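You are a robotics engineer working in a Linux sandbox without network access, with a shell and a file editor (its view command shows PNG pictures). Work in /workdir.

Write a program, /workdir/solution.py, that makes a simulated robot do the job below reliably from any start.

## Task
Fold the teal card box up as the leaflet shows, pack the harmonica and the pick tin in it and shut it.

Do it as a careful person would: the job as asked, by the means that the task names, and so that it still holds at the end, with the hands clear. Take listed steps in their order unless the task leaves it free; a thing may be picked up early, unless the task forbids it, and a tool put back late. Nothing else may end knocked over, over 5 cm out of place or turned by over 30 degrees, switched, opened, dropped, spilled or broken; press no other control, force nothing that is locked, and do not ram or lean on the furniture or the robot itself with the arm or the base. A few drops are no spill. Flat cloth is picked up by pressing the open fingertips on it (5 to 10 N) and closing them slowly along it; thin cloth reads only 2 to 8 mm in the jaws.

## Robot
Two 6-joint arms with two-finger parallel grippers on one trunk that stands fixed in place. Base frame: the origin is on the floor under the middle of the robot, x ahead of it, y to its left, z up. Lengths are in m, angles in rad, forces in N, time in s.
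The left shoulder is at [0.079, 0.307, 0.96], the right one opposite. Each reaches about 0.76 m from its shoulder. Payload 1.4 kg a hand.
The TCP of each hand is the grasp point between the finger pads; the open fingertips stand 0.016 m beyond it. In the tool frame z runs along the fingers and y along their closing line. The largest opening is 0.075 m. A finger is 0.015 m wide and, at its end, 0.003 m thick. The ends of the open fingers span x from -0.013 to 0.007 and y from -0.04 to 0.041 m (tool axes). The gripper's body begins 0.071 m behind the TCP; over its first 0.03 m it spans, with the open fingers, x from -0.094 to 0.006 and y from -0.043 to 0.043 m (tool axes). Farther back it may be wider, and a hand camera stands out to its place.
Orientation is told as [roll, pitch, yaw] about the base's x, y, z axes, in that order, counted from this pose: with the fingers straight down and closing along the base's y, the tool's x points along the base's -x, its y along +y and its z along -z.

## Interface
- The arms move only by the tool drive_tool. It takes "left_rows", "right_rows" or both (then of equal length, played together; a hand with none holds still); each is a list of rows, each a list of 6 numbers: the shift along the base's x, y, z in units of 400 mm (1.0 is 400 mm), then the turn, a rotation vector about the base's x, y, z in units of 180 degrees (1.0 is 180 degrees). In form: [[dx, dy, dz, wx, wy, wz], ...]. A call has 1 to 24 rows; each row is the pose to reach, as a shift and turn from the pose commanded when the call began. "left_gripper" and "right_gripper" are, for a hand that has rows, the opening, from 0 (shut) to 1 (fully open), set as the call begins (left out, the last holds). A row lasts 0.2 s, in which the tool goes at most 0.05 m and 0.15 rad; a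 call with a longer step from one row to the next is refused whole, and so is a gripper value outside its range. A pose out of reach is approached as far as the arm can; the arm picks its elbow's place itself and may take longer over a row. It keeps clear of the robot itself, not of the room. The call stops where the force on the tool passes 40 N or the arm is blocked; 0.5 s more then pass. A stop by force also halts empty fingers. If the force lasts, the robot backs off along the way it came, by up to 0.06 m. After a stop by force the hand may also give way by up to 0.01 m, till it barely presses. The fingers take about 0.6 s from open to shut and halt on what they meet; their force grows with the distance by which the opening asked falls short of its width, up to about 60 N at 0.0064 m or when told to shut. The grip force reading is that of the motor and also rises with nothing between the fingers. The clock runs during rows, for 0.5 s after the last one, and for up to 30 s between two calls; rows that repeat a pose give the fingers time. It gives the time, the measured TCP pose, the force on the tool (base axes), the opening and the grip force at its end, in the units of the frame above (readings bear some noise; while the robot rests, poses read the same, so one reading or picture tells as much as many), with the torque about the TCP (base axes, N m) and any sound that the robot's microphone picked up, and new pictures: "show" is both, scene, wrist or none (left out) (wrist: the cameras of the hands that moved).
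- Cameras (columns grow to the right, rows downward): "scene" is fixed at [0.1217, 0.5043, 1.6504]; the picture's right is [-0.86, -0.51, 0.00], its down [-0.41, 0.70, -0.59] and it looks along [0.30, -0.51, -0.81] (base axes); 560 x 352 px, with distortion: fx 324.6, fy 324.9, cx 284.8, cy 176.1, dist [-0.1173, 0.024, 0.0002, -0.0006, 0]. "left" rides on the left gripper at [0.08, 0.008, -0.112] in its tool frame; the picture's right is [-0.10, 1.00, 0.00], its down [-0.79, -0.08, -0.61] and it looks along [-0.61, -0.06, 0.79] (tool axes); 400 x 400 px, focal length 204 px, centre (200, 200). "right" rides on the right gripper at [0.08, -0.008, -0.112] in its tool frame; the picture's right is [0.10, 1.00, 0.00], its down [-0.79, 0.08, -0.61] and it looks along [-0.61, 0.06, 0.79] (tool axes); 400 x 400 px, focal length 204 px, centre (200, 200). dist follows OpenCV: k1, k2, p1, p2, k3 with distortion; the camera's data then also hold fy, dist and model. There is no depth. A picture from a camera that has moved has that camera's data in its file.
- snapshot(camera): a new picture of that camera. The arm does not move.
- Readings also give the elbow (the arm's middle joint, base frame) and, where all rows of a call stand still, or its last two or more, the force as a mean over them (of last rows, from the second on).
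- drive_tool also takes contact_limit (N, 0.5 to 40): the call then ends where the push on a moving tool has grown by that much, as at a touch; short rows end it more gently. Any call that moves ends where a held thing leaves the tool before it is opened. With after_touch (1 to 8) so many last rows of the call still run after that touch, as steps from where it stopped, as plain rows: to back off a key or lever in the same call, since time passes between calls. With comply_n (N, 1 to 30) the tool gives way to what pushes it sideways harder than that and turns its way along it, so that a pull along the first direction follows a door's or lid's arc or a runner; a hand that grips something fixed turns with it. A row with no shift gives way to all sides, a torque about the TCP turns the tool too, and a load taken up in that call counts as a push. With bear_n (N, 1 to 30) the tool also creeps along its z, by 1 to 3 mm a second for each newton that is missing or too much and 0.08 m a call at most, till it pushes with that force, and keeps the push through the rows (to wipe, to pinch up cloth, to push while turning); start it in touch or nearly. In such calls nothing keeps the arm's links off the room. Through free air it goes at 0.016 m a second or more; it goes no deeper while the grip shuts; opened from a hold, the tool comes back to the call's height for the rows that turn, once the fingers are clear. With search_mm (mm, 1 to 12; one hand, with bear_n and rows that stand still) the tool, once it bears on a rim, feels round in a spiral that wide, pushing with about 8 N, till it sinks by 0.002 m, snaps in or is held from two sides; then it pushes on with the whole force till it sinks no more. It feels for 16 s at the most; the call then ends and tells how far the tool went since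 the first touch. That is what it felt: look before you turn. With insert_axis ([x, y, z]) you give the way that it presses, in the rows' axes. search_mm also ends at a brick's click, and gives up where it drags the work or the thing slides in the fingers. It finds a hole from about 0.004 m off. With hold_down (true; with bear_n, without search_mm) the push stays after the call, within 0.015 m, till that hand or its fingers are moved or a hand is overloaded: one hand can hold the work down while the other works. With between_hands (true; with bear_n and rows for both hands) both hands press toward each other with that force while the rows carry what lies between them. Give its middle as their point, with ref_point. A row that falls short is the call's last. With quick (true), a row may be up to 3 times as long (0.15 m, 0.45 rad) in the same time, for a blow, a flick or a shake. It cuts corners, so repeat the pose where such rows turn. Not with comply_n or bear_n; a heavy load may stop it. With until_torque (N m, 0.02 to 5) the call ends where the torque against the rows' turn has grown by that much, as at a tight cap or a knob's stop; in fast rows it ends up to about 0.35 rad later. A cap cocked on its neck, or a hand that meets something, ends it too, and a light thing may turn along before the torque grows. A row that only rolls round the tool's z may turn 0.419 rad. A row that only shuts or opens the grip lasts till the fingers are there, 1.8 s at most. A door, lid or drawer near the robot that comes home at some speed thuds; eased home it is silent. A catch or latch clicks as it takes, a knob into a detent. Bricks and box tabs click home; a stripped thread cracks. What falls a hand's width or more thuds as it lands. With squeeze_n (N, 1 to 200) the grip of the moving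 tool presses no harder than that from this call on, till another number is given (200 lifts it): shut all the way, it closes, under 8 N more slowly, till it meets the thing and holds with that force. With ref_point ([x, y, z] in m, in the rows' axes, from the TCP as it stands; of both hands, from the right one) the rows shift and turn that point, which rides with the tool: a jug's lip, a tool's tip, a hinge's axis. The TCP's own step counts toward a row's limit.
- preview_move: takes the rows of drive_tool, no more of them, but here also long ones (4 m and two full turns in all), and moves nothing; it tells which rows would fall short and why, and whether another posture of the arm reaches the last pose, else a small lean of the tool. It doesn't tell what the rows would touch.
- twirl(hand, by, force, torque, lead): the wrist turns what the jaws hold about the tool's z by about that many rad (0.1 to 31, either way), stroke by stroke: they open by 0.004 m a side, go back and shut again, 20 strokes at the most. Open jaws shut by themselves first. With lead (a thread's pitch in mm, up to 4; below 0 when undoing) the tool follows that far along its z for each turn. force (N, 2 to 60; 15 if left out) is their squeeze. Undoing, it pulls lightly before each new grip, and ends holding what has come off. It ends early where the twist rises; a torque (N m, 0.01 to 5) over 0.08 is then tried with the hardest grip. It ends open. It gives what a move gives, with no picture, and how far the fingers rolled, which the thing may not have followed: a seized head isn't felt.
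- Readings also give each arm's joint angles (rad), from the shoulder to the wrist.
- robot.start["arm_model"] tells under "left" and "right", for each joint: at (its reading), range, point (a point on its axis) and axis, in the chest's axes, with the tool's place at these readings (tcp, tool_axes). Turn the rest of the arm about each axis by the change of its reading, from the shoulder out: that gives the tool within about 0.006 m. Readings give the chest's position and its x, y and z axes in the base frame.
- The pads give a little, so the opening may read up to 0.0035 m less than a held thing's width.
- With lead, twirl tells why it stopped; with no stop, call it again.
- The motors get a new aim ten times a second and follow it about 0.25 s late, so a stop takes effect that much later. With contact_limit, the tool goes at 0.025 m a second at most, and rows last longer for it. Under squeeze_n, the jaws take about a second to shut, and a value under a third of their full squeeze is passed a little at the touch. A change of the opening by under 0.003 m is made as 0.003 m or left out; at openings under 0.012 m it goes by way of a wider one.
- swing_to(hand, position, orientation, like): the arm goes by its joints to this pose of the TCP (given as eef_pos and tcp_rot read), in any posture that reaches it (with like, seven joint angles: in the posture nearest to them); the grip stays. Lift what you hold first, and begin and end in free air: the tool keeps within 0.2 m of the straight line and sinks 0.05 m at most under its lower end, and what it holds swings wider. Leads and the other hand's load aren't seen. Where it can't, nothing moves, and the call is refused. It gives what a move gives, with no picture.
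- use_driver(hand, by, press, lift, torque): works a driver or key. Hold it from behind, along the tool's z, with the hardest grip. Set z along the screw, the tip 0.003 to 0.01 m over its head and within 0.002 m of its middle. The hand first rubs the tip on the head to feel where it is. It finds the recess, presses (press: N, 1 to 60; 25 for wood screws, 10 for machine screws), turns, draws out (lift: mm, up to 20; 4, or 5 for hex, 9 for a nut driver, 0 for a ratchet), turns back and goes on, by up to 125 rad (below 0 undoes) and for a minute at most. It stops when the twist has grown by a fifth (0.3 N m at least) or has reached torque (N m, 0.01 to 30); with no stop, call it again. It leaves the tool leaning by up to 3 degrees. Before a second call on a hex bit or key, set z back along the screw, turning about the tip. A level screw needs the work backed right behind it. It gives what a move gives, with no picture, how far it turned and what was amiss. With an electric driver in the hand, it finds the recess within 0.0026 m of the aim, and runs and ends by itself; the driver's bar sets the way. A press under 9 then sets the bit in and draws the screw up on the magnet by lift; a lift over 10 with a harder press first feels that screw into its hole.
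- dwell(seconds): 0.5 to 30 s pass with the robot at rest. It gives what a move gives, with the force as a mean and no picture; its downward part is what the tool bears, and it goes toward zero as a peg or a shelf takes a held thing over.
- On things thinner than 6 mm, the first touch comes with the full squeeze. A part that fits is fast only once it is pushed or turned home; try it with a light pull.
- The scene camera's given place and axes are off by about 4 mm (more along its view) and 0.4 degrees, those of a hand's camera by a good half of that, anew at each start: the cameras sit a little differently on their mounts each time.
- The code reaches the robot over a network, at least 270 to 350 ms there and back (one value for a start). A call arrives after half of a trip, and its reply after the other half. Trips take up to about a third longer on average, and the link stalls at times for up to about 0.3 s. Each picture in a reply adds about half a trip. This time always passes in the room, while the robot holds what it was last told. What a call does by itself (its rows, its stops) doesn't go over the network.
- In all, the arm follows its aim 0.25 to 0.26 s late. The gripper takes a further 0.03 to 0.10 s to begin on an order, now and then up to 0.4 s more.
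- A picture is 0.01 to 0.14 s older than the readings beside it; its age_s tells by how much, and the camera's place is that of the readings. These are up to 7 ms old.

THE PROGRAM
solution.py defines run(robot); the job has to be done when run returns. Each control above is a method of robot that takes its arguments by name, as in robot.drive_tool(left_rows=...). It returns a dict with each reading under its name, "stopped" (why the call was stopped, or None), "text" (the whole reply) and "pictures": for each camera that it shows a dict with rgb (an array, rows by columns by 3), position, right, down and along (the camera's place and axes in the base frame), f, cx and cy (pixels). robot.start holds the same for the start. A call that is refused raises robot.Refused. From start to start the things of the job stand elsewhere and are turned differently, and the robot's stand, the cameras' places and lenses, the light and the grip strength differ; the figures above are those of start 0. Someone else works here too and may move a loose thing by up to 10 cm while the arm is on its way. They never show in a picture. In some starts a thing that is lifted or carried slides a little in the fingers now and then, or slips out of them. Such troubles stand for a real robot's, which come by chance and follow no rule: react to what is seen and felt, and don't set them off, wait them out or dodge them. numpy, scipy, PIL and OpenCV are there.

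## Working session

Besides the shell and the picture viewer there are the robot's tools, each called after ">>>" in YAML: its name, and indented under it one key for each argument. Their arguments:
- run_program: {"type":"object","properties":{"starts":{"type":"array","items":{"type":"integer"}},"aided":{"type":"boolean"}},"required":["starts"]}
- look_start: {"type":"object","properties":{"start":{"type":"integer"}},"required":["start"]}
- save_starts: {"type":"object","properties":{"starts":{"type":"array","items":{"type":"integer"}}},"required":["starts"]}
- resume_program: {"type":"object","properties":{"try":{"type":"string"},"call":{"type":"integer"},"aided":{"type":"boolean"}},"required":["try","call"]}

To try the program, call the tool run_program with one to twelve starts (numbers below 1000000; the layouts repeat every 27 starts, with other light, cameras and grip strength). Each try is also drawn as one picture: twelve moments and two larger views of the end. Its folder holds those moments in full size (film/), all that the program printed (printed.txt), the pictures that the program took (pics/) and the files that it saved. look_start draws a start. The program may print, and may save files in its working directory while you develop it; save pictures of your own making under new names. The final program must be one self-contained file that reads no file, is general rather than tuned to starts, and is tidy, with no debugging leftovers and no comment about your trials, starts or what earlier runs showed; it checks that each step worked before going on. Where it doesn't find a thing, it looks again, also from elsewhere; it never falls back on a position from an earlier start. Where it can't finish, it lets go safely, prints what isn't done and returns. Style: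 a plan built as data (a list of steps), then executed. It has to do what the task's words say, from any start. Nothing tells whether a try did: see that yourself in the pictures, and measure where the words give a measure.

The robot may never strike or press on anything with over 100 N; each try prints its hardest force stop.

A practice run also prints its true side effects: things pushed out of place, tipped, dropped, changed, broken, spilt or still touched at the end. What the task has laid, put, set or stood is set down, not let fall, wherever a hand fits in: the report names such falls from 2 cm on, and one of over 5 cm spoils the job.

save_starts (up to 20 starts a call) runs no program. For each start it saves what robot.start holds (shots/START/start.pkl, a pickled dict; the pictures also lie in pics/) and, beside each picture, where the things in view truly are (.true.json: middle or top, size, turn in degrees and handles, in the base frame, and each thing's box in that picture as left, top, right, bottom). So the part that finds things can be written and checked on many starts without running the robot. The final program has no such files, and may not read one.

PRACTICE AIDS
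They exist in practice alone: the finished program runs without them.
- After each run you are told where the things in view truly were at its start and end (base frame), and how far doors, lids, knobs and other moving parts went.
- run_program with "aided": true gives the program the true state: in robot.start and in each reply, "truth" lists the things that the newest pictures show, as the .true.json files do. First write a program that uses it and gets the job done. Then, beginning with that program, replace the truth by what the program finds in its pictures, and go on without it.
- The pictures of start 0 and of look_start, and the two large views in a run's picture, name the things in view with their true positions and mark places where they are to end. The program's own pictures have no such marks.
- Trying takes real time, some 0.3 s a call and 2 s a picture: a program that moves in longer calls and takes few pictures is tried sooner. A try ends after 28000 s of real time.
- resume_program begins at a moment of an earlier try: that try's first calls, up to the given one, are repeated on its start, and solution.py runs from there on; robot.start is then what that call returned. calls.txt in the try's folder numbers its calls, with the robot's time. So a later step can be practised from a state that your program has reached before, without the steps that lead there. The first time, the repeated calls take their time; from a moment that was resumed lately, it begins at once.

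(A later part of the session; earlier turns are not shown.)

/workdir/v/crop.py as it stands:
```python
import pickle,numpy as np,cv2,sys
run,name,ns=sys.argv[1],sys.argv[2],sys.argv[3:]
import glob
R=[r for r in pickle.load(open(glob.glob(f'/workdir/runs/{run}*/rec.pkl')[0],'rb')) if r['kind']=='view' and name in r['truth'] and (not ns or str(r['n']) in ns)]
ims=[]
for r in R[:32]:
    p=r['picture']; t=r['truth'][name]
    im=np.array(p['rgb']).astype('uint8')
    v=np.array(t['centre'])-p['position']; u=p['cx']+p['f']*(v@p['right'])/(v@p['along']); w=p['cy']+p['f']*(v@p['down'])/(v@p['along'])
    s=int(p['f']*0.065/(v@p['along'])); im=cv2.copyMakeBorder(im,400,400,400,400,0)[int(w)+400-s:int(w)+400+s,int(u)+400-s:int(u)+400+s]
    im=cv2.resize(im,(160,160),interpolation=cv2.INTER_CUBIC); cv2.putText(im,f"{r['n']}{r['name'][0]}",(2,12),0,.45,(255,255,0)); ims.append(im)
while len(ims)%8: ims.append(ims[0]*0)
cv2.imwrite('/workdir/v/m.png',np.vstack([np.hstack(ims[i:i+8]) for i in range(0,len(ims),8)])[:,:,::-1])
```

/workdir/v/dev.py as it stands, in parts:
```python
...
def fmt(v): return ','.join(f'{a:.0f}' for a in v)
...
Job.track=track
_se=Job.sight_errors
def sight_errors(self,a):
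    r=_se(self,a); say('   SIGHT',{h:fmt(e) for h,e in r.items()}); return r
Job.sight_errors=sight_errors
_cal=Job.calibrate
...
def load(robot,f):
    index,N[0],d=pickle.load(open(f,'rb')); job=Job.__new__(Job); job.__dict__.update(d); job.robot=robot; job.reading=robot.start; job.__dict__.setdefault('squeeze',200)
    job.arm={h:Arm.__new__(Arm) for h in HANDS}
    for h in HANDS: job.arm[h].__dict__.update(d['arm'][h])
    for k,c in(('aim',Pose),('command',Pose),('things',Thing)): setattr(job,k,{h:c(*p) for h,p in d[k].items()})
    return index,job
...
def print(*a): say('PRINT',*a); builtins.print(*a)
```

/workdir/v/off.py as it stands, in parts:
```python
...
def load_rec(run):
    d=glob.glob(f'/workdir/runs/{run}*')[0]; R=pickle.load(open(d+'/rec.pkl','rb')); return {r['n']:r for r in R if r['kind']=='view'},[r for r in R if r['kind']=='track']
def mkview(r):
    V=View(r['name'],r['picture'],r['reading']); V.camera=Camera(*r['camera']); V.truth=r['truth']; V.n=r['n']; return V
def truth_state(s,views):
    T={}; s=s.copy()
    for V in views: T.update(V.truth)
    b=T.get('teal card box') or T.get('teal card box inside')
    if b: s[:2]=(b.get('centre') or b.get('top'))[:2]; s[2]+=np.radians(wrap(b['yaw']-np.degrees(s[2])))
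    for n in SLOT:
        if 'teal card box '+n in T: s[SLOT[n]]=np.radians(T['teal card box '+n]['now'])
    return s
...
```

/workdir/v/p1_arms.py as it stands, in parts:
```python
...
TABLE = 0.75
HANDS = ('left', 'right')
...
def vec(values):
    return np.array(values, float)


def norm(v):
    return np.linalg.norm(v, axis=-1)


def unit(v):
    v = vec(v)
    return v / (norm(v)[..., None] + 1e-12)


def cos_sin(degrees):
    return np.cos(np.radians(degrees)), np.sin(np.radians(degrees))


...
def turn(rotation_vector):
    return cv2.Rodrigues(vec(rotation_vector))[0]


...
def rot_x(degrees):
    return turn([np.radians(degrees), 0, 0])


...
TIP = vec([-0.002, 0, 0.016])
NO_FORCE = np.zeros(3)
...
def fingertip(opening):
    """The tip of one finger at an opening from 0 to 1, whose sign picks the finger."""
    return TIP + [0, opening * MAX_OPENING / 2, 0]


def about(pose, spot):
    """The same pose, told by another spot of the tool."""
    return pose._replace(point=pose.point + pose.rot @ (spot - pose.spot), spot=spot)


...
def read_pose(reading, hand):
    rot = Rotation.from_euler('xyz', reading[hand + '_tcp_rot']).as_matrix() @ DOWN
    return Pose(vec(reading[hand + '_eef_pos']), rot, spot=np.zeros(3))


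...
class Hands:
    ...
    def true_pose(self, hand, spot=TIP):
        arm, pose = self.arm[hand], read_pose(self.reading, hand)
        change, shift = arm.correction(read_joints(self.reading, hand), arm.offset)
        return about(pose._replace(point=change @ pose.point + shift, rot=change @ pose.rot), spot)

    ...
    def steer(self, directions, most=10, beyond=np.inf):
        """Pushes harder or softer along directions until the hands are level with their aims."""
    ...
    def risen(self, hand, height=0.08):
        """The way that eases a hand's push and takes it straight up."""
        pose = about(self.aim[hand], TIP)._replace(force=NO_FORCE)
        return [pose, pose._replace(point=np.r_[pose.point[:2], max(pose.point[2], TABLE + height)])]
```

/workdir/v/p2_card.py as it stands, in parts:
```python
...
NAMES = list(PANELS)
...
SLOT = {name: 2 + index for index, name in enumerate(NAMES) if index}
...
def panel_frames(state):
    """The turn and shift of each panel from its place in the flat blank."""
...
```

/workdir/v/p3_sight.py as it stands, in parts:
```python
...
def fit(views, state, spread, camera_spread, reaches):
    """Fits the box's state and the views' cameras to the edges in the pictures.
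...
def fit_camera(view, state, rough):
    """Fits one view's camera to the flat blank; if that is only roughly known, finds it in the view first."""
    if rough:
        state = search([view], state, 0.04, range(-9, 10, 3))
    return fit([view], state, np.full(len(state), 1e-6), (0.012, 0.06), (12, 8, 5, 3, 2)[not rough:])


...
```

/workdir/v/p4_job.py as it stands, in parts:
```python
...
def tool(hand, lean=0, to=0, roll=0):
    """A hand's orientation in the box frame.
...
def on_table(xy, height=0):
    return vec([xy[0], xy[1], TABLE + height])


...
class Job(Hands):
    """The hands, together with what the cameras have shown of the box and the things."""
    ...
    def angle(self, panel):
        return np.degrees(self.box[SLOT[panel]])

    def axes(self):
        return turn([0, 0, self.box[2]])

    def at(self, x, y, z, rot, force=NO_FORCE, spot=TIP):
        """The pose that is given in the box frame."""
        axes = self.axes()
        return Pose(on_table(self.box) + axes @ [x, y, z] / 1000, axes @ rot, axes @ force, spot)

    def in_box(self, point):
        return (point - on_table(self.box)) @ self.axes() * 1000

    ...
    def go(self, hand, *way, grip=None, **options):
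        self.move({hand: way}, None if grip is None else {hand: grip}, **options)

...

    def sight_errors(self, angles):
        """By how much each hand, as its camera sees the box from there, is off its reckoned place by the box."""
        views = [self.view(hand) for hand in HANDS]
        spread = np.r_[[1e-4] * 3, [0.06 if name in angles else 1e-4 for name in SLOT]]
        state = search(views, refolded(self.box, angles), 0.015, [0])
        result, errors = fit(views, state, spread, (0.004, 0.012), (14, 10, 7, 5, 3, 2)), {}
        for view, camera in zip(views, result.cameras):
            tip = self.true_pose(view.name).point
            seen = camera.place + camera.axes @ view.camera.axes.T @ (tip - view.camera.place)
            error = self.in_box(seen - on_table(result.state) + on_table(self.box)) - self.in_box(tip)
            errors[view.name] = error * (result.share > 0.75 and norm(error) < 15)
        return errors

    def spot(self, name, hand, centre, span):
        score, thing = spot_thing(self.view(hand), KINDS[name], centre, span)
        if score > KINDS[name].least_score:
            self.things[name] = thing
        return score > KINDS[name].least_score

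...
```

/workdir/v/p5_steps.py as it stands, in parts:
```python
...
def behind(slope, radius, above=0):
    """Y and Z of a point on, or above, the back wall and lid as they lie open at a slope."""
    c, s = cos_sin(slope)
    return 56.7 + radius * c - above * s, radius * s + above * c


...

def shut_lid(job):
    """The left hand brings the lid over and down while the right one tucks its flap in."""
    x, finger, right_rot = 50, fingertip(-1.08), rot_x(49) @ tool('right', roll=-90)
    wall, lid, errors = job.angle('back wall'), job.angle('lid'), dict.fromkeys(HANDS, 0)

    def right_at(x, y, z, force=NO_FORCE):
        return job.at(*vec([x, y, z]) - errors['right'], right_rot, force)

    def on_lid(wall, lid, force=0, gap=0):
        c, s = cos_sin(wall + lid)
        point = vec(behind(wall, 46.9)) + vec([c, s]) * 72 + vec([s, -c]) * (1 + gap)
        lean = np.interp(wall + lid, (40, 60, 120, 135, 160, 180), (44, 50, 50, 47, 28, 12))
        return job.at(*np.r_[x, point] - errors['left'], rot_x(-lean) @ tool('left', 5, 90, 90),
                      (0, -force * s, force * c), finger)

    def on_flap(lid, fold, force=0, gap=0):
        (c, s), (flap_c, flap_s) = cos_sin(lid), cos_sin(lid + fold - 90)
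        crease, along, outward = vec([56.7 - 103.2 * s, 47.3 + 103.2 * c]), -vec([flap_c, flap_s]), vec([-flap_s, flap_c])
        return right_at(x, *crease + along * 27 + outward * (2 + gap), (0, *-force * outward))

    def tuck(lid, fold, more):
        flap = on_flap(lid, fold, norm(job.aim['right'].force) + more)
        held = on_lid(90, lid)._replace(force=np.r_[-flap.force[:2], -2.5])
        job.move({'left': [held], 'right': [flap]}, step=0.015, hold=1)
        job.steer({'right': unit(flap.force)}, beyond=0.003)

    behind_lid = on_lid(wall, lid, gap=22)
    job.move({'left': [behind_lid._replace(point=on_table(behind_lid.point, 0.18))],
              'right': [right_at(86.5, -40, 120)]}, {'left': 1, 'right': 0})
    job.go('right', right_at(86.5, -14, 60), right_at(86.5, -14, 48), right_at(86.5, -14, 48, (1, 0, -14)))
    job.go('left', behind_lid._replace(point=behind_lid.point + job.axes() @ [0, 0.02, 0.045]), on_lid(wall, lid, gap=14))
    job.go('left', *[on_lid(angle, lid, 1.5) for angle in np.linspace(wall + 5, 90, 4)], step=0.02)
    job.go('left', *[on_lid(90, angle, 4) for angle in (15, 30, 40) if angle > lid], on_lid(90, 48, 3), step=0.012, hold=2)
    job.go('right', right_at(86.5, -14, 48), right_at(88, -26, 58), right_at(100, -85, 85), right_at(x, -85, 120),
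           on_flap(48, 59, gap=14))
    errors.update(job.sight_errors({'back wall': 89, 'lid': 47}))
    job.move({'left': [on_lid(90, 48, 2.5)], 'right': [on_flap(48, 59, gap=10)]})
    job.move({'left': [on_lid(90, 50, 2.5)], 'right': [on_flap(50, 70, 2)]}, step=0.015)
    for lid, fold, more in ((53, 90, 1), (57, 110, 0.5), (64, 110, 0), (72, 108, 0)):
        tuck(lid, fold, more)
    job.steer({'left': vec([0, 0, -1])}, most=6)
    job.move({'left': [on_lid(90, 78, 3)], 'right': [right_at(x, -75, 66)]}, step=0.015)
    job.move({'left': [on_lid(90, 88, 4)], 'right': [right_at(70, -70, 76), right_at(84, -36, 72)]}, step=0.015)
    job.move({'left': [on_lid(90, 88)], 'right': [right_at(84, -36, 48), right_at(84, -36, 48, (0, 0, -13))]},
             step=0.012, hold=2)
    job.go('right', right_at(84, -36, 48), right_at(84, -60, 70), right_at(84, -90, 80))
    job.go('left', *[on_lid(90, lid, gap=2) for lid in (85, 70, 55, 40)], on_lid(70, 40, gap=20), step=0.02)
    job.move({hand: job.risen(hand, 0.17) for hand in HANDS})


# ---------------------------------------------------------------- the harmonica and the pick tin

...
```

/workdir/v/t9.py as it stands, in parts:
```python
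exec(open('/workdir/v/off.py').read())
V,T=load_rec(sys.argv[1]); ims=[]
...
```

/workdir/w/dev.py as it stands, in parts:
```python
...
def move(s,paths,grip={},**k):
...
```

>>> resume_program:
  try: "086_start38"
  call: 291
  aided: true

```text
start 38: the program ran to its end; ended at 664 s after 73 calls; force stops 0; side effects: none; picture: runs/093_start38/film.png
truly, at the start (base frame, m): teal card box middle [0.505, 0.017, 0.751], turned -152.0 degrees; harmonica middle [0.491, 0.293, 0.76], turned -26.0 degrees; teal card box inside top [0.506, 0.015, 0.753], turned -152.0 degrees; pick tin middle [0.475, -0.259, 0.759], turned -88.0 degrees; teal card box right side middle [0.408, -0.036, 0.751], turned to -0.0 degrees (shut 90.0, open 0.0); teal card box right front ear middle [0.369, 0.037, 0.751], turned to -0.0 degrees (shut 90.0, open 0.0); teal card box right back ear middle [0.446, -0.106, 0.751], turned to 0.0 degrees (shut 90.0, open 0.0); teal card box right lid wing middle [0.492, -0.169, 0.751], turned to 0.0 degrees (shut 90.0, open 0.0); teal card box front wall middle [0.467, 0.087, 0.751], turned to -0.0 degrees (shut 90.0, open 0.0); teal card box wall top middle [0.454, 0.111, 0.751], turned to -0.0 degrees (shut 90.0, open 0.0); teal card box back wall middle [0.543, -0.054, 0.751], turned to -0.0 degrees (shut 90.0, open 0.0); teal card box inner wall middle [0.441, 0.134, 0.751], turned to -0.0 degrees (shut 90.0, open 0.0); teal card box lid middle [0.578, -0.12, 0.751], turned to -0.0 degrees (shut 90.0, open 0.0); teal card box lid flap middle [0.612, -0.182, 0.751], turned to 0.0 degrees (shut 90.0, open 0.0); teal card box left side middle [0.602, 0.069, 0.751], turned to -0.0 degrees (shut 90.0, open 0.0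); teal card box left front ear middle [0.563, 0.141, 0.751], turned to -0.0 degrees (shut 90.0, open 0.0)
truly, at the end (base frame, m): teal card box middle [0.39, -0.033, 0.751], turned -2.0 degrees; harmonica middle [0.366, -0.022, 0.763], turned 23.0 degrees; teal card box inside top [0.39, -0.031, 0.753], turned -2.0 degrees; pick tin middle [0.437, -0.041, 0.762], turned 46.0 degrees; teal card box lid flap middle [0.392, 0.028, 0.899], turned to 61.3 degrees (shut 90.0, open 0.0); teal card box right lid wing middle [0.473, 0.03, 0.841], turned to 92.4 degrees (shut 90.0, open 0.0); teal card box lid middle [0.393, 0.049, 0.84], turned to 43.2 degrees (shut 90.0, open 0.0); teal card box wall top middle [0.389, -0.086, 0.799], turned to 88.0 degrees (shut 90.0, open 0.0); teal card box front wall middle [0.389, -0.09, 0.775], turned to 89.4 degrees (shut 90.0, open 0.0); teal card box left lid wing middle [0.311, 0.035, 0.841], turned to 92.4 degrees (shut 90.0, open 0.0); teal card box right back ear middle [0.452, 0.02, 0.775], turned to 86.6 degrees (shut 90.0, open 0.0); teal card box back wall middle [0.392, 0.039, 0.77], turned to 51.1 degrees (shut 90.0, open 0.0); teal card box right side middle [0.477, -0.035, 0.775], turned to 89.5 degrees (shut 90.0, open 0.0); teal card box left side middle [0.304, -0.03, 0.775], turned to 89.2 degrees (shut 90.0, open 0.0); teal card box left back ear middle [0.332, 0.024, 0.775], turned to 86.4 degrees (shut 90.0, open 0.0); orange t-shirt middle [0.735, 0.369, 0.784], its own corners (two of the hem, then the upper outer ends) [[0.814, 0.373, 0.751], [0.744, 0.361, 0.751], [0.681, 0.464, 0.751], [0.788, 0.307, 0.751]], the middle of its top edge [0.654, 0.381, 0.76], 17% lying open
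truly, parts that move: teal card box right side turns from 90 (shut) to 0 (open) degrees: -0 at the start, -0 to 89.5 on the way, 89.5 at the end; teal card box right front ear turns from 90 (shut) to 0 (open) degrees: -0 at the start, -0 to -0 on the way, -0 at the end; teal card box right back ear turns from 90 (shut) to 0 (open) degrees: 0 at the start, 0 to 90.1 on the way, 86.6 at the end; teal card box right lid wing turns from 90 (shut) to 0 (open) degrees: 0 at the start, 0 to 93.2 on the way, 92.4 at the end; teal card box front wall turns from 90 (shut) to 0 (open) degrees: -0 at the start, -0 to 89.4 on the way, 89.4 at the end; teal card box wall top turns from 90 (shut) to 0 (open) degrees: -0 at the start, -0 to 88 on the way, 88 at the end; teal card box back wall turns from 90 (shut) to 0 (open) degrees: -0 at the start, -0 to 90.6 on the way, 51.1 at the end; teal card box inner wall turns from 90 (shut) to 0 (open) degrees: -0 at the start, -0 to 91.1 on the way, 91.1 at the end
FAILED shut the lid
```

```bash
cd /workdir; v/T 093 16
```

```text
## 093_start38
 SIGHT {'left': '2,7,-4', 'right': '3,7,-1'}
l -4,97 a -4,99 f -2,-2 | r -57,119 a -57,121 f 0,0 | (-31,-4.0) bw=90 l=44 
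l -6,94 a -5,97 f -2,-2 | r -55,103 a -54,102 f 1,-2 | (-31,-4.0) bw=90 l=47 lf=80 
l -7,90 a -8,95 f -2,-2 | r -52,92 a -51,90 f 2,-2 | (-31,-4.0) bw=88 l=54 lf=92 
r -51,90 a -51,90 f 3,-2 | (-31,-4.0) bw=86 l=56 lf=94 
l -13,87 a -11,90 f -4,-2 | r -45,83 a -45,78 f 4,-1 | (-26,-0.0) bw=86 l=66 lf=93 
l -16,81 a -15,83 f -5,-2 | r -46,75 a -48,66 f 5,-0 | (-26,-0.0) bw=85 l=72 lf=92 
l -17,79 a -19,74 f -5,-2 | r -50,62 a -51,53 f 5,-0 | (-25,-0.0) bw=85 l=74 lf=92 
l -17,78 a -19,74 f -5,-3 | (-25,-0.0) bw=85 l=74 lf=93 
l -17,78 a -19,74 f -4,-4 | (-25,-0.0) bw=85 l=74 lf=93 
l -17,78 a -19,74 f -4,-4 | (-25,-0.0) bw=85 l=74 lf=93 
l -16,78 a -19,74 f -4,-5 | (-25,-0.0) bw=85 l=74 lf=93 
l -23,77 a -21,66 f -1,-3 | r -82,64 a -82,67 f 0,0 | (-32,-1.0) bw=86 l=74 lf=91 
l -22,77 a -23,54 f -0,-4 | r -51,76 a -43,73 f 0,0 | (-32,-1.0) bw=85 l=74 lf=90 
l -23,78 a -23,54 f 0,0 | r -48,40 a -43,49 f 0,-13 | (-32,-1.0) bw=85 l=74 lf=90 
r -97,74 a -97,81 f 0,0 | (-33,-2.0) bw=85 l=74 lf=90 
 TRUE (390,-33,-2.0) wt=88 bw=51 l=43 lf=61 
```

```bash
cd /workdir; python3 - <<'E'
import re
p='v/p4_job.py'; s=open(p).read()
a=s.index('    def sight_errors'); b=s.index('    def spot(self')
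s=s[:a]+'''    def sight_error(self, hand):
        """By how much a hand, as its camera sees the box from there, is off its reckoned place by the box."""
        view, tip = self.view(hand), self.true_pose(hand).point
        result = fit_camera(view, self.box, True)
        seen = result.cameras[0].place + result.cameras[0].axes @ view.camera.axes.T @ (tip - view.camera.place)
        error = (seen - on_table(result.state)) @ turn([0, 0, result.state[2]]) * 1000 - self.in_box(tip)
        return error * (result.share > 0.7 and norm(error) < 15)

'''+s[b:]
open(p,'w').write(s)
p='v/p5_steps.py'; s=open(p).read()
a=s.index('def shut_lid'); b=s.index('# ---------------------------------------------------------------- the harmonica and the pick tin')
s=s[:a]+'''def shut_lid(job):
    """The left hand brings the lid over and down while the right one tucks its flap in.

    One left finger lies on the lid; the other backs the back wall against the push on the flap.
    """
    x, finger, right_rot = 50, fingertip(-1.08), rot_x(49) @ tool('right', roll=-90)
    wall, lid, errors = job.angle('back wall'), job.angle('lid'), dict.fromkeys(HANDS, 0)

    def right_at(x, y, z, force=NO_FORCE):
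        return job.at(*vec([x, y, z]) - errors['right'], right_rot, force)

    def on_lid(wall, lid, force=0, gap=0, radius=72):
        c, s = cos_sin(wall + lid)
        point = vec(behind(wall, 46.9)) + vec([c, s]) * radius + vec([s, -c]) * (1 + gap)
        lean = np.interp(wall + lid, (40, 60, 120), (44, 50, 50))
        return job.at(*np.r_[x, point] - errors['left'], rot_x(-lean) @ tool('left', 5, 90, 90),
                      (0, -force * s, force * c), finger)

    def astride(lid, push, press, gap=0):
        lean = 90 - lid + np.degrees(np.arcsin((12 * cos_sin(lid)[1] + 0.5) / 78))
        return job.at(*vec([x, 57.5 + gap, 35]) - errors['left'], rot_x(-lean) @ tool('left', 5, 90, 90),
                      (0, -push, -press), fingertip(1))

    def on_flap(lid, fold, force=0, gap=0):
        (c, s), (flap_c, flap_s) = cos_sin(lid), cos_sin(lid + fold - 90)
        crease, along, outward = vec([56.7 - 103.2 * s, 47.3 + 103.2 * c]), -vec([flap_c, flap_s]), vec([-flap_s, flap_c])
        return right_at(x, *crease + along * 29 + outward * (2 + gap), (0, *-force * outward))

    def tuck(lid, fold, more):
        flap = on_flap(lid, fold, norm(job.aim['right'].force) + more)
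        job.move({'left': [astride(lid, flap.force @ job.axes()[:, 1], 1)], 'right': [flap]}, step=0.015, hold=1)
        job.steer({'right': unit(flap.force)}, most=6, beyond=0.003)

    behind_lid = on_lid(wall, lid, gap=22)
    job.move({'left': [behind_lid._replace(point=on_table(behind_lid.point, 0.18))],
              'right': [right_at(86.5, -40, 120)]}, {'left': 1, 'right': 0}, hold=1)
    errors['right'] = job.sight_error('right')
    errors['left'] = errors['right'] * [1, 1, 0]
    job.go('right', right_at(86.5, -14, 60), right_at(86.5, -14, 48), right_at(86.5, -14, 48, (1, 0, -14)))
    job.go('left', behind_lid._replace(point=behind_lid.point + job.axes() @ [0, 0.02, 0.045]), on_lid(wall, lid, gap=14))
    job.go('left', *[on_lid(angle, lid, 1.5) for angle in np.linspace(wall + 5, 90, 4)], step=0.02)
    job.go('left', *[on_lid(90, angle, 4, radius=radius) for angle, radius in ((15, 72), (30, 68), (42, 64)) if angle > lid],
           astride(47, 2, 2, gap=4), astride(48, 5, 2), step=0.012, hold=2)
    errors['left'][1] = 57.5 - job.tip('left', fingertip(1))[1]
    job.go('left', astride(48, 1, 1.5))
    job.go('right', right_at(86.5, -14, 48), right_at(88, -26, 58), right_at(100, -85, 85), right_at(x, -85, 120),
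           on_flap(48, 59, gap=12))
    job.move({'left': [astride(50, 1.5, 1)], 'right': [on_flap(50, 70, 2)]}, step=0.015)
    for lid, fold, more in ((53, 90, 1), (57, 108, 0.5), (64, 108, 0), (72, 108, 0)):
        tuck(lid, fold, more)
    job.move({'left': [astride(78, 1, 3)], 'right': [right_at(x, -75, 66)]}, step=0.015)
    job.move({'left': [astride(88, 0, 4)], 'right': [right_at(70, -70, 76), right_at(84, -36, 72)]}, step=0.015)
    job.move({'left': [astride(88, 0, 0)], 'right': [right_at(84, -36, 48), right_at(84, -36, 48, (0, 0, -13))]},
             step=0.012, hold=2)
    job.go('right', right_at(84, -36, 48), right_at(84, -60, 70), right_at(84, -90, 80))
    job.go('left', *[astride(lid, 0, 0, gap) for lid, gap in ((84, 4), (66, 6), (48, 10))], on_lid(70, 40, gap=20), step=0.02)
    job.move({hand: job.risen(hand, 0.17) for hand in HANDS})


'''+s[b:]
open(p,'w').write(s)
s=open('v/dev.py').read()
s=s.replace("_se=Job.sight_errors","_se=Job.sight_error").replace("{h:fmt(e) for h,e in r.items()}","fmt(r)").replace("Job.sight_errors=","Job.sight_error=")
open('v/dev.py','w').write(s)
E
cat > v/t10.py <<'E'
exec(open('/workdir/v/off.py').read())
for run in sys.argv[1:]:
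    V,T=load_rec(run); out=[]
    for n,r in V.items():
        if 'shut the lid' not in r['step'] or r['name']!='right': continue
        view=mkview(r); tr=truth_state(r['box'],[view]); b=r['box']
        pose=about(read_pose(view.reading,'right'),TIP)
        rel=lambda cam,s:((cam.place+cam.axes@view.given.axes.T@(pose.point-view.given.place))-on_table(s))@turn([0,0,s[2]])*1e3
        think=rel(view.camera,b)
        if think[2]>112 or not 30<think[0]<70 or think[1]<-68: continue
        f=max((fit([view],tr+np.r_[0,dy,np.zeros(len(tr)-2)],np.r_[.006,.006,.03,[1e-4 for k in SLOT]],(.004,.02),(10,7,5,3,2)) for dy in(-.008,-.004,0,.004,.008)),key=lambda f:f.merit); real=rel(f.cameras[0],f.state)
        fr=panel_frames(np.r_[0,0,0,tr[3:]]); i=NAMES.index('lid flap'); loc=(real/1e3+[0,0,TABLE]-fr[1][i])@fr[0][i]*1e3-[0,206.8,0]
        out.append(f'{loc[1]:.0f}')
    print(run,'lever',*out)
E
v/mk "resume='auto',spy=['shut the lid'],tries=1"
```

```text
(no output)
```

>>> resume_program:
  try: "086_start38"
  call: 291
  aided: true

```text
start 38: the program ran to its end; ended at 650 s after 58 calls; force stops 0; side effects: none; picture: runs/094_start38/film.png
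truly, at the start (base frame, m): teal card box middle [0.505, 0.017, 0.751], turned -152.0 degrees; harmonica middle [0.491, 0.293, 0.76], turned -26.0 degrees; teal card box inside top [0.506, 0.015, 0.753], turned -152.0 degrees; pick tin middle [0.475, -0.259, 0.759], turned -88.0 degrees; teal card box right side middle [0.408, -0.036, 0.751], turned to -0.0 degrees (shut 90.0, open 0.0); teal card box right front ear middle [0.369, 0.037, 0.751], turned to -0.0 degrees (shut 90.0, open 0.0); teal card box right back ear middle [0.446, -0.106, 0.751], turned to 0.0 degrees (shut 90.0, open 0.0); teal card box right lid wing middle [0.492, -0.169, 0.751], turned to 0.0 degrees (shut 90.0, open 0.0); teal card box front wall middle [0.467, 0.087, 0.751], turned to -0.0 degrees (shut 90.0, open 0.0); teal card box wall top middle [0.454, 0.111, 0.751], turned to -0.0 degrees (shut 90.0, open 0.0); teal card box back wall middle [0.543, -0.054, 0.751], turned to -0.0 degrees (shut 90.0, open 0.0); teal card box inner wall middle [0.441, 0.134, 0.751], turned to -0.0 degrees (shut 90.0, open 0.0); teal card box lid middle [0.578, -0.12, 0.751], turned to -0.0 degrees (shut 90.0, open 0.0); teal card box lid flap middle [0.612, -0.182, 0.751], turned to 0.0 degrees (shut 90.0, open 0.0); teal card box left side middle [0.602, 0.069, 0.751], turned to -0.0 degrees (shut 90.0, open 0.0); teal card box left front ear middle [0.563, 0.141, 0.751], turned to -0.0 degrees (shut 90.0, open 0.0)
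truly, at the end (base frame, m): teal card box wall top middle [0.388, -0.084, 0.799], turned to 88.0 degrees (shut 90.0, open 0.0); teal card box front wall middle [0.388, -0.087, 0.775], turned to 89.4 degrees (shut 90.0, open 0.0); teal card box lid flap middle [0.389, -0.075, 0.777], turned to 85.6 degrees (shut 90.0, open 0.0); teal card box inner wall middle [0.388, -0.08, 0.776], turned to 91.1 degrees (shut 90.0, open 0.0); teal card box lid middle [0.39, -0.023, 0.797], turned to 94.0 degrees (shut 90.0, open 0.0); teal card box back wall middle [0.392, 0.028, 0.775], turned to 87.4 degrees (shut 90.0, open 0.0); teal card box right side middle [0.477, -0.033, 0.775], turned to 89.6 degrees (shut 90.0, open 0.0); teal card box left lid wing middle [0.309, -0.022, 0.78], turned to 93.1 degrees (shut 90.0, open 0.0); teal card box left side middle [0.303, -0.027, 0.775], turned to 89.6 degrees (shut 90.0, open 0.0); orange t-shirt middle [0.735, 0.369, 0.784], its own corners (two of the hem, then the upper outer ends) [[0.814, 0.373, 0.751], [0.744, 0.361, 0.751], [0.681, 0.464, 0.751], [0.788, 0.307, 0.751]], the middle of its top edge [0.654, 0.381, 0.76], 17% lying open; red plug middle [0.612, -0.441, 0.757], turned 90.0 degrees
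truly, parts that move: teal card box right side turns from 90 (shut) to 0 (open) degrees: -0 at the start, -0 to 89.6 on the way, 89.6 at the end; teal card box right front ear turns from 90 (shut) to 0 (open) degrees: -0 at the start, -0 to -0 on the way, -0 at the end; teal card box right back ear turns from 90 (shut) to 0 (open) degrees: 0 at the start, 0 to 90.2 on the way, 89.4 at the end; teal card box right lid wing turns from 90 (shut) to 0 (open) degrees: 0 at the start, 0 to 93.2 on the way, 93.2 at the end; teal card box front wall turns from 90 (shut) to 0 (open) degrees: -0 at the start, -0 to 89.4 on the way, 89.4 at the end; teal card box wall top turns from 90 (shut) to 0 (open) degrees: -0 at the start, -0 to 88 on the way, 88 at the end; teal card box back wall turns from 90 (shut) to 0 (open) degrees: -0 at the start, -0 to 90.5 on the way, 87.4 at the end; teal card box inner wall turns from 90 (shut) to 0 (open) degrees: -0 at the start, -0 to 91.1 on the way, 91.1 at the end
ALL DONE
```

```bash
cd /workdir; v/T 094 22; python3 v/t10.py 094
```

```text
## 094_start38
 SIGHT 1,7,4
r -25,39 a -21,44 f 0,-14 | (-21,-1.0) 
l 154,65 a 153,62 f 0,0 | (-21,-1.0) 
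l 51,118 a 50,119 f -1,-0 | (-21,-1.0) bw=87 l=6 
l 49,36 a 51,35 f -5,-2 | (-22,-0.0) bw=90 l=48 
l 51,36 a 49,35 f -1,-2 | (-22,-0.0) bw=90 l=48 
r -60,114 a -58,117 f 0,0 | (-23,-1.0) bw=90 l=48 
l 46,36 a 49,35 f -2,-1 | r -58,98 a -55,97 f 1,-2 | (-27,-2.0) bw=90 l=50 lf=71 
l 45,37 a 49,35 f -2,-1 | r -52,86 a -51,83 f 2,-2 | (-27,-2.0) bw=90 l=53 lf=92 
r -51,84 a -51,83 f 3,-3 | (-27,-2.0) bw=90 l=54 lf=96 
l 44,38 a 49,35 f -5,-1 | r -45,74 a -46,72 f 5,-1 | (-27,-2.0) bw=90 l=56 lf=117 
l 42,40 a 49,35 f -5,-1 | r -44,62 a -49,60 f 5,-1 | (-29,-2.0) bw=90 l=62 lf=127 
r -46,61 a -49,60 f 3,-0 | (-29,-2.0) bw=90 l=62 lf=127 
l 42,40 a 49,35 f -3,-1 | r -46,50 a -50,46 f 3,-0 | (-30,-2.0) bw=90 l=70 lf=128 
r -48,49 a -50,46 f 2,-0 | (-30,-2.0) bw=90 l=70 lf=127 
l 43,35 a 49,35 f -1,-3 | r -80,57 a -82,62 f 0,0 | (-30,-2.0) bw=90 l=80 lf=97 
l 47,33 a 49,35 f 0,-4 | r -41,70 a -43,68 f 0,0 | (-30,-2.0) bw=90 l=93 lf=87 
l 47,36 a 49,35 f 0,0 | r -44,40 a -43,44 f 0,-13 | (-30,-2.0) bw=89 l=93 lf=86 
r -96,70 a -97,76 f 0,0 | (-30,-2.0) bw=88 l=94 lf=86 
l 60,114 a 60,119 f 0,0 | (-30,-2.0) bw=87 l=94 lf=86 
l 87,164 a 86,170 f 0,0 | r -95,164 a -97,170 f 0,0 | (-30,-2.0) bw=87 l=94 lf=86 
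l 91,178 a 90,180 f 0,0 | r -90,180 a -90,180 f 0,0 | (-30,-2.0) bw=87 l=94 lf=86 
 TRUE (390,-30,-2.0) wt=88 bw=87 l=94 lf=86 
094 lever 21 23 23 27 30 30 29 29
```

```bash
cd /workdir; python3 - <<'E'
p='v/p5_steps.py'; s=open(p).read()
s=s.replace("def on_flap(lid, fold, force=0, gap=0):","def on_flap(lid, fold, force=0, gap=0, radius=29):").replace("along * 29 + outward","along * radius + outward")
s=s.replace('''    def tuck(lid, fold, more):
        flap = on_flap(lid, fold, norm(job.aim['right'].force) + more)
        job.move({'left': [astride(lid, flap.force @ job.axes()[:, 1], 1)], 'right': [flap]}, step=0.015, hold=1)
        job.steer({'right': unit(flap.force)}, most=6, beyond=0.003)
''','''    def tuck(lid, fold, radius, press):
        forward = -job.axes()[:, 1]
        flap = on_flap(lid, fold, max(1.5, norm(job.aim['right'].force)), radius=radius)
        job.move({'left': [astride(lid, job.aim['left'].force @ forward, press)], 'right': [flap]}, step=0.015, hold=1)
        job.steer({'left': forward, 'right': unit(flap.force)}, most=6, beyond=0.002)
''')
s=s.replace('''    job.go('left', astride(48, 1, 1.5))''','''    job.go('left', astride(48, 0.5, 1.5))''')
s=s.replace('''    job.move({'left': [astride(50, 1.5, 1)], 'right': [on_flap(50, 70, 2)]}, step=0.015)
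    for lid, fold, more in ((53, 90, 1), (57, 108, 0.5), (64, 108, 0), (72, 108, 0)):
        tuck(lid, fold, more)
    job.move({'left': [astride(78, 1, 3)], 'right': [right_at(x, -75, 66)]}, step=0.015)
''','''    job.move({'left': [astride(50, 0.5, 1)], 'right': [on_flap(50, 70, 2.5)]}, step=0.015)
    for stage in ((53, 88, 29, 1), (57, 106, 29, 1), (64, 106, 29, 1.5), (75, 104, 22, 2.5)):
        tuck(*stage)
    job.move({'left': [astride(78, 0, 3)], 'right': [right_at(x, -75, 66)]}, step=0.015)
''')
open(p,'w').write(s)
E
v/mk "resume='auto',spy=['shut the lid'],tries=1"
```

```text
(no output)
```

>>> resume_program:
  try: "086_start38"
  call: 291
  aided: true

```text
start 38: the program ran to its end; ended at 667 s after 78 calls; force stops 0; side effects: none; picture: runs/095_start38/film.png
truly, at the start (base frame, m): teal card box middle [0.505, 0.017, 0.751], turned -152.0 degrees; harmonica middle [0.491, 0.293, 0.76], turned -26.0 degrees; teal card box inside top [0.506, 0.015, 0.753], turned -152.0 degrees; pick tin middle [0.475, -0.259, 0.759], turned -88.0 degrees; teal card box right side middle [0.408, -0.036, 0.751], turned to -0.0 degrees (shut 90.0, open 0.0); teal card box right front ear middle [0.369, 0.037, 0.751], turned to -0.0 degrees (shut 90.0, open 0.0); teal card box right back ear middle [0.446, -0.106, 0.751], turned to 0.0 degrees (shut 90.0, open 0.0); teal card box right lid wing middle [0.492, -0.169, 0.751], turned to 0.0 degrees (shut 90.0, open 0.0); teal card box front wall middle [0.467, 0.087, 0.751], turned to -0.0 degrees (shut 90.0, open 0.0); teal card box wall top middle [0.454, 0.111, 0.751], turned to -0.0 degrees (shut 90.0, open 0.0); teal card box back wall middle [0.543, -0.054, 0.751],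 turned to -0.0 degrees (shut 90.0, open 0.0); teal card box inner wall middle [0.441, 0.134, 0.751], turned to -0.0 degrees (shut 90.0, open 0.0); teal card box lid middle [0.578, -0.12, 0.751], turned to -0.0 degrees (shut 90.0, open 0.0); teal card box lid flap middle [0.612, -0.182, 0.751], turned to 0.0 degrees (shut 90.0, open 0.0); teal card box left side middle [0.602, 0.069, 0.751], turned to -0.0 degrees (shut 90.0, open 0.0); teal card box left front ear middle [0.563, 0.141, 0.751], turned to -0.0 degrees (shut 90.0, open 0.0)
truly, at the end (base frame, m): teal card box wall top middle [0.391, -0.082, 0.799], turned to 88.0 degrees (shut 90.0, open 0.0); teal card box front wall middle [0.391, -0.086, 0.775], turned to 89.4 degrees (shut 90.0, open 0.0); teal card box inner wall middle [0.391, -0.078, 0.776], turned to 91.2 degrees (shut 90.0, open 0.0); teal card box lid flap middle [0.391, -0.074, 0.774], turned to 84.0 degrees (shut 90.0, open 0.0); teal card box lid middle [0.392, -0.022, 0.796], turned to 95.6 degrees (shut 90.0, open 0.0); teal card box back wall middle [0.393, 0.029, 0.775], turned to 87.5 degrees (shut 90.0, open 0.0); teal card box right side middle [0.478, -0.03, 0.775], turned to 89.9 degrees (shut 90.0, open 0.0); teal card box left lid wing middle [0.311, -0.022, 0.779], turned to 92.5 degrees (shut 90.0, open 0.0); teal card box left side middle [0.305, -0.027, 0.775], turned to 89.8 degrees (shut 90.0, open 0.0); orange t-shirt middle [0.735, 0.369, 0.784], its own corners (two of the hem, then the upper outer ends) [[0.814, 0.373, 0.751], [0.744, 0.361, 0.751], [0.681, 0.464, 0.751], [0.788, 0.307, 0.751]], the middle of its top edge [0.654, 0.381, 0.76], 17% lying open; red plug middle [0.612, -0.441, 0.757], turned 90.0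 degrees
truly, parts that move: teal card box right side turns from 90 (shut) to 0 (open) degrees: -0 at the start, -0 to 89.9 on the way, 89.9 at the end; teal card box right front ear turns from 90 (shut) to 0 (open) degrees: -0 at the start, -0 to -0 on the way, -0 at the end; teal card box right back ear turns from 90 (shut) to 0 (open) degrees: 0 at the start, 0 to 91.2 on the way, 89.4 at the end; teal card box right lid wing turns from 90 (shut) to 0 (open) degrees: 0 at the start, 0 to 93.2 on the way, 93.2 at the end; teal card box front wall turns from 90 (shut) to 0 (open) degrees: -0 at the start, -0 to 89.4 on the way, 89.4 at the end; teal card box wall top turns from 90 (shut) to 0 (open) degrees: -0 at the start, -0 to 88 on the way, 88 at the end; teal card box back wall turns from 90 (shut) to 0 (open) degrees: -0 at the start, -0 to 90.5 on the way, 87.5 at the end; teal card box inner wall turns from 90 (shut) to 0 (open) degrees: -0 at the start, -0 to 91.2 on the way, 91.2 at the end
ALL DONE
```

>>> resume_program:
  try: "078_start2"
  call: 290
  aided: true

```text
start 2: the program ran to its end; ended at 702 s after 60 calls; force stops 0; side effects: none; picture: runs/096_start2/film.png
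truly, at the start (base frame, m): teal card box middle [0.443, -0.044, 0.751], turned -142.0 degrees; harmonica middle [0.459, 0.218, 0.76], turned 85.0 degrees; teal card box inside top [0.444, -0.046, 0.753], turned -142.0 degrees; pick tin middle [0.456, -0.331, 0.759], turned -96.0 degrees; teal card box right back ear middle [0.405, -0.175, 0.751], turned to 0.0 degrees (shut 90.0, open 0.0); teal card box right side middle [0.356, -0.112, 0.751], turned to -0.0 degrees (shut 90.0, open 0.0); teal card box right lid wing middle [0.461, -0.23, 0.751], turned to 0.0 degrees (shut 90.0, open 0.0); teal card box right front ear middle [0.305, -0.046, 0.751], turned to -0.0 degrees (shut 90.0, open 0.0); teal card box back wall middle [0.492, -0.108, 0.751], turned to -0.0 degrees (shut 90.0, open 0.0); teal card box lid middle [0.538, -0.167, 0.751], turned to -0.0 degrees (shut 90.0, open 0.0); teal card box front wall middle [0.394, 0.019, 0.751], turned to -0.0 degrees (shut 90.0, open 0.0); teal card box lid flap middle [0.581, -0.223, 0.751], turned to 0.0 degrees (shut 90.0, open 0.0); teal card box wall top middle [0.377, 0.04, 0.751], turned to -0.0 degrees (shut 90.0, open 0.0); teal card box inner wall middle [0.361, 0.061, 0.751], turned to -0.0 degrees (shut 90.0, open 0.0); teal card box left back ear middle [0.579, -0.04, 0.751], turned to 0.0 degrees (shut 90.0, open 0.0); teal card box left lid wing middle [0.618, -0.109, 0.751], turned to 0.0 degrees (shut 90.0, open 0.0)
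truly, at the end (base frame, m): teal card box wall top middle [0.391, -0.074, 0.799], turned to 84.3 degrees (shut 90.0, open 0.0); teal card box front wall middle [0.391, -0.078, 0.775], turned to 89.4 degrees (shut 90.0, open 0.0); teal card box inner wall middle [0.391, -0.071, 0.776], turned to 94.8 degrees (shut 90.0, open 0.0); teal card box lid flap middle [0.391, -0.066, 0.777], turned to 85.9 degrees (shut 90.0, open 0.0); teal card box lid middle [0.392, -0.014, 0.797], turned to 93.8 degrees (shut 90.0, open 0.0); teal card box back wall middle [0.392, 0.037, 0.775], turned to 87.4 degrees (shut 90.0, open 0.0); teal card box right side middle [0.478, -0.021, 0.775], turned to 89.4 degrees (shut 90.0, open 0.0); teal card box left lid wing middle [0.311, -0.016, 0.78], turned to 93.3 degrees (shut 90.0, open 0.0); teal card box left side middle [0.305, -0.02, 0.775], turned to 89.4 degrees (shut 90.0, open 0.0); orange t-shirt middle [0.685, 0.319, 0.784], its own corners (two of the hem, then the upper outer ends) [[0.764, 0.323, 0.751], [0.694, 0.311, 0.751], [0.631, 0.414, 0.751], [0.738, 0.257, 0.751]], the middle of its top edge [0.604, 0.331, 0.76], 17% lying open; box leaflet middle [0.807, -0.211, 0.883], turned -97.0 degrees
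truly, parts that move: teal card box right back ear turns from 90 (shut) to 0 (open) degrees: 0 at the start, -22.3 to 149 on the way, 89.4 at the end; teal card box right side turns from 90 (shut) to 0 (open) degrees: -0 at the start, -0.1 to 144.2 on the way, 89.4 at the end; teal card box right lid wing turns from 90 (shut) to 0 (open) degrees: 0 at the start, 0 to 172 on the way, 93.6 at the end; teal card box right front ear turns from 90 (shut) to 0 (open) degrees: -0 at the start, -22.3 to 143.2 on the way, 89.6 at the end; teal card box back wall turns from 90 (shut) to 0 (open) degrees: -0 at the start, -0.2 to 90.5 on the way, 87.4 at the end; teal card box lid turns from 90 (shut) to 0 (open) degrees: -0 at the start, -1.1 to 93.8 on the way, 93.8 at the end; teal card box front wall turns from 90 (shut) to 0 (open) degrees: -0 at the start, -0 to 95.8 on the way, 89.4 at the end; teal card box lid flap turns from 90 (shut) to 0 (open) degrees: 0 at the start, 0 to 112.9 on the way, 85.9 at the end
ALL DONE
```

```bash
cd /workdir; v/T 09[56] 24; python3 v/t10.py 095 096
```

```text
## 095_start38
 SIGHT 2,6,4
r -26,39 a -20,44 f 0,-14 | (-21,-1.0) 
l 154,65 a 153,62 f 0,0 | (-21,-1.0) 
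l 51,118 a 50,119 f -1,-0 | (-21,-1.0) bw=87 l=6 
l 49,36 a 51,35 f -5,-2 | (-22,-0.0) bw=90 l=48 
l 51,35 a 49,35 f -0,-2 | (-22,-0.0) bw=90 l=49 
r -60,115 a -58,117 f 0,0 | (-22,-0.0) bw=90 l=49 
l 48,36 a 49,35 f -0,-1 | r -58,96 a -55,97 f 1,-2 | (-25,-1.0) bw=90 l=51 lf=70 
l 49,35 a 49,35 f -0,-1 | r -54,84 a -52,84 f 2,-2 | (-25,-1.0) bw=90 l=54 lf=85 
r -53,83 a -52,84 f 3,-2 | (-25,-1.0) bw=90 l=54 lf=88 
l 52,35 a 49,35 f -0,-1 | r -46,74 a -47,73 f 3,-1 | (-23,-0.0) bw=88 l=62 lf=100 
l 51,34 a 49,35 f -1,-1 | (-23,-0.0) bw=88 l=63 lf=99 
l 51,35 a 49,35 f -1,-1 | (-23,-0.0) bw=88 l=63 lf=99 
l 51,35 a 49,35 f -2,-1 | (-23,-0.0) bw=88 l=63 lf=99 
l 51,35 a 49,35 f -2,-1 | (-23,-0.0) bw=88 l=63 lf=99 
l 52,35 a 49,35 f -2,-2 | r -48,62 a -49,61 f 3,-1 | (-23,-0.0) bw=87 l=72 lf=98 
l 51,35 a 49,35 f -2,-2 | (-23,-0.0) bw=87 l=72 lf=98 
l 51,35 a 49,35 f -3,-2 | (-23,-0.0) bw=87 l=72 lf=98 
l 51,35 a 49,35 f -3,-2 | (-23,-0.0) bw=87 l=72 lf=98 
l 51,35 a 49,35 f -3,-2 | (-23,-0.0) bw=87 l=72 lf=98 
l 51,35 a 49,35 f -3,-2 | r -50,52 a -52,48 f 3,-0 | (-23,-0.0) bw=86 l=83 lf=93 
l 51,35 a 49,35 f -4,-2 | (-23,-0.0) bw=86 l=84 lf=93 
l 51,35 a 49,35 f -4,-2 | (-23,-0.0) bw=86 l=84 lf=93 
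l 51,35 a 49,35 f -4,-2 | (-23,-0.0) bw=86 l=84 lf=93 
 TRUE (392,-29,-1.0) wt=88 bw=88 l=96 lf=84 
## 096_start2
 SIGHT 2,4,3
r -21,44 a -18,45 f 0,-14 | (-17,0.0) wt=84 
l 156,67 a 155,63 f 0,0 | (-17,0.0) wt=84 
l 53,117 a 53,119 f -1,-0 | (-18,0.0) wt=84 bw=86 l=6 
l 50,38 a 54,35 f -5,-2 | (-18,0.0) wt=84 bw=90 l=44 
l 52,37 a 50,35 f -0,-2 | (-18,0.0) wt=84 bw=90 l=45 
r -57,115 a -56,118 f 0,0 | (-18,0.0) wt=84 bw=90 l=45 
l 51,36 a 50,35 f -0,-1 | r -53,96 a -52,98 f 1,-2 | (-19,0.0) wt=84 bw=90 l=49 lf=79 
l 51,35 a 50,35 f -0,-1 | r -50,85 a -49,85 f 2,-2 | (-19,0.0) wt=84 bw=90 l=52 lf=91 
l 53,35 a 50,35 f -0,-1 | r -45,75 a -44,73 f 2,-1 | (-18,1.0) wt=84 bw=90 l=57 lf=101 
l 53,35 a 50,35 f -1,-1 | (-18,1.0) wt=84 bw=90 l=57 lf=101 
l 52,35 a 50,35 f -1,-1 | (-18,1.0) wt=84 bw=90 l=57 lf=101 
l 52,35 a 50,35 f -2,-1 | (-18,1.0) wt=84 bw=90 l=57 lf=101 
l 52,36 a 50,35 f -2,-1 | (-18,1.0) wt=84 bw=90 l=57 lf=102 
l 51,36 a 50,35 f -2,-2 | r -45,64 a -47,61 f 2,-0 | (-18,1.0) wt=84 bw=90 l=63 lf=105 
l 52,35 a 50,35 f -2,-2 | r -48,52 a -49,49 f 2,-0 | (-18,1.0) wt=84 bw=90 l=74 lf=102 
l 52,36 a 50,35 f 0,-3 | r -79,59 a -79,63 f 0,0 | (-21,0.0) wt=84 bw=88 l=79 lf=96 
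l 53,32 a 50,35 f 0,-4 | r -41,70 a -40,69 f 0,0 | (-21,0.0) wt=84 bw=88 l=92 lf=87 
l 51,34 a 50,35 f 0,0 | r -41,44 a -40,45 f 0,-13 | (-21,0.0) wt=84 bw=87 l=94 lf=86 
r -94,70 a -94,77 f 0,0 | (-21,0.0) wt=84 bw=87 l=94 lf=86 
l 61,117 a 61,119 f 0,0 | (-21,0.0) wt=84 bw=87 l=94 lf=86 
l 87,165 a 87,170 f 0,0 | r -94,164 a -94,170 f 0,0 | (-21,0.0) wt=84 bw=87 l=94 lf=86 
l 91,178 a 90,180 f 0,0 | r -91,176 a -90,180 f 0,0 | (-21,0.0) wt=84 bw=87 l=94 lf=86 
 TRUE (392,-21,0.0) wt=84 bw=87 l=94 lf=86 
095 lever 24 25 25 21 18 8
096 lever 34 33 33 30 22
```

```bash
cd /workdir; python3 - <<'E'
p='v/p5_steps.py'; s=open(p).read()
a=s.index('    def tuck(lid, fold, radius, press)'); b=s.index('    behind_lid = on_lid(wall')
s=s[:a]+'''    def tuck(lid, fold, radius, push, press):
        flap = on_flap(lid, fold, max(2.5, norm(job.aim['right'].force)), radius=radius)
        job.move({'left': [astride(lid, push, press)], 'right': [flap]}, step=0.015, hold=1)
        job.steer({'right': unit(flap.force)}, most=5, beyond=0.003)

'''+s[b:]
s=s.replace("((53, 88, 29, 1), (57, 106, 29, 1), (64, 106, 29, 1.5), (75, 104, 22, 2.5))","((53, 88, 29, 1.5, 1), (57, 108, 29, 2.7, 1), (64, 110, 29, 2.7, 1.5), (75, 106, 22, 2.7, 2.5))")
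open(p,'w').write(s)
E
python3 - <<'E'
import pickle,glob
for run in ['086_start35','088','089','090']:
    R=[r for r in pickle.load(open(glob.glob(f'/workdir/runs/{run}*/rec.pkl')[0],'rb')) if r['kind']=='view' and 'harmonica' in r['truth']]
    print(run,[(r['n'],r['name'][0],r['truth']['harmonica']['tilt']) for r in R if r['truth']['harmonica']['tilt']>20])
E
python3 v/crop.py 086_start35 harmonica $(seq 236 330); cp v/m.png v/m1.png; python3 v/crop.py 089 harmonica; python3 -c "
import cv2,numpy as np
cv2.imwrite('/workdir/v/m.png',np.vstack([cv2.imread('/workdir/v/m1.png')[:480],cv2.imread('/workdir/v/m.png')[:320]]))"
```

```text
086_start35 [(242, 'l', 90), (243, 'r', 90), (246, 'l', 90), (250, 'l', 90), (252, 'l', 90), (254, 'l', 90), (256, 'l', 90), (258, 'l', 90), (262, 'l', 90), (264, 'l', 90), (266, 'l', 90), (268, 'l', 90), (275, 'l', 90), (276, 'r', 90), (279, 'l', 90), (283, 'l', 90), (285, 'l', 90), (287, 'l', 90), (289, 'l', 90), (296, 'l', 90), (297, 'r', 90), (300, 'l', 90), (304, 'l', 90), (306, 'l', 90), (308, 'l', 90), (310, 'l', 90), (317, 'l', 90), (318, 'r', 90)]
088 [(246, 'l', 90), (248, 'l', 90), (252, 's', 125), (272, 's', 49), (292, 's', 31)]
089 [(246, 'l', 90), (248, 'l', 90), (252, 's', 125), (256, 'l', 90), (258, 'l', 90), (260, 'l', 90), (262, 'l', 90), (263, 'l', 90), (265, 'l', 90), (268, 'l', 90), (272, 's', 134), (276, 'l', 90), (278, 'l', 90), (280, 'l', 90), (282, 'l', 90), (283, 'l', 90), (285, 'l', 90), (288, 'l', 90), (292, 's', 134), (296, 'l', 90), (298, 'l', 90), (300, 'l', 90), (302, 'l', 90), (303, 'l', 90), (305, 'l', 90), (308, 'l', 90), (316, 'l', 90), (318, 'l', 90), (320, 'l', 90), (322, 'l', 90), (323, 'l', 90), (325, 'l', 90), (328, 'r', 90), (330, 'r', 90), (334, 's', 90), (338, 'r', 90), (340, 'r', 90), (342, 'r',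 90), (344, 'r', 90), (345, 'r', 90), (347, 'r', 90)]
090 [(246, 'l', 90), (248, 'l', 90), (252, 's', 135), (273, 's', 53)]
```

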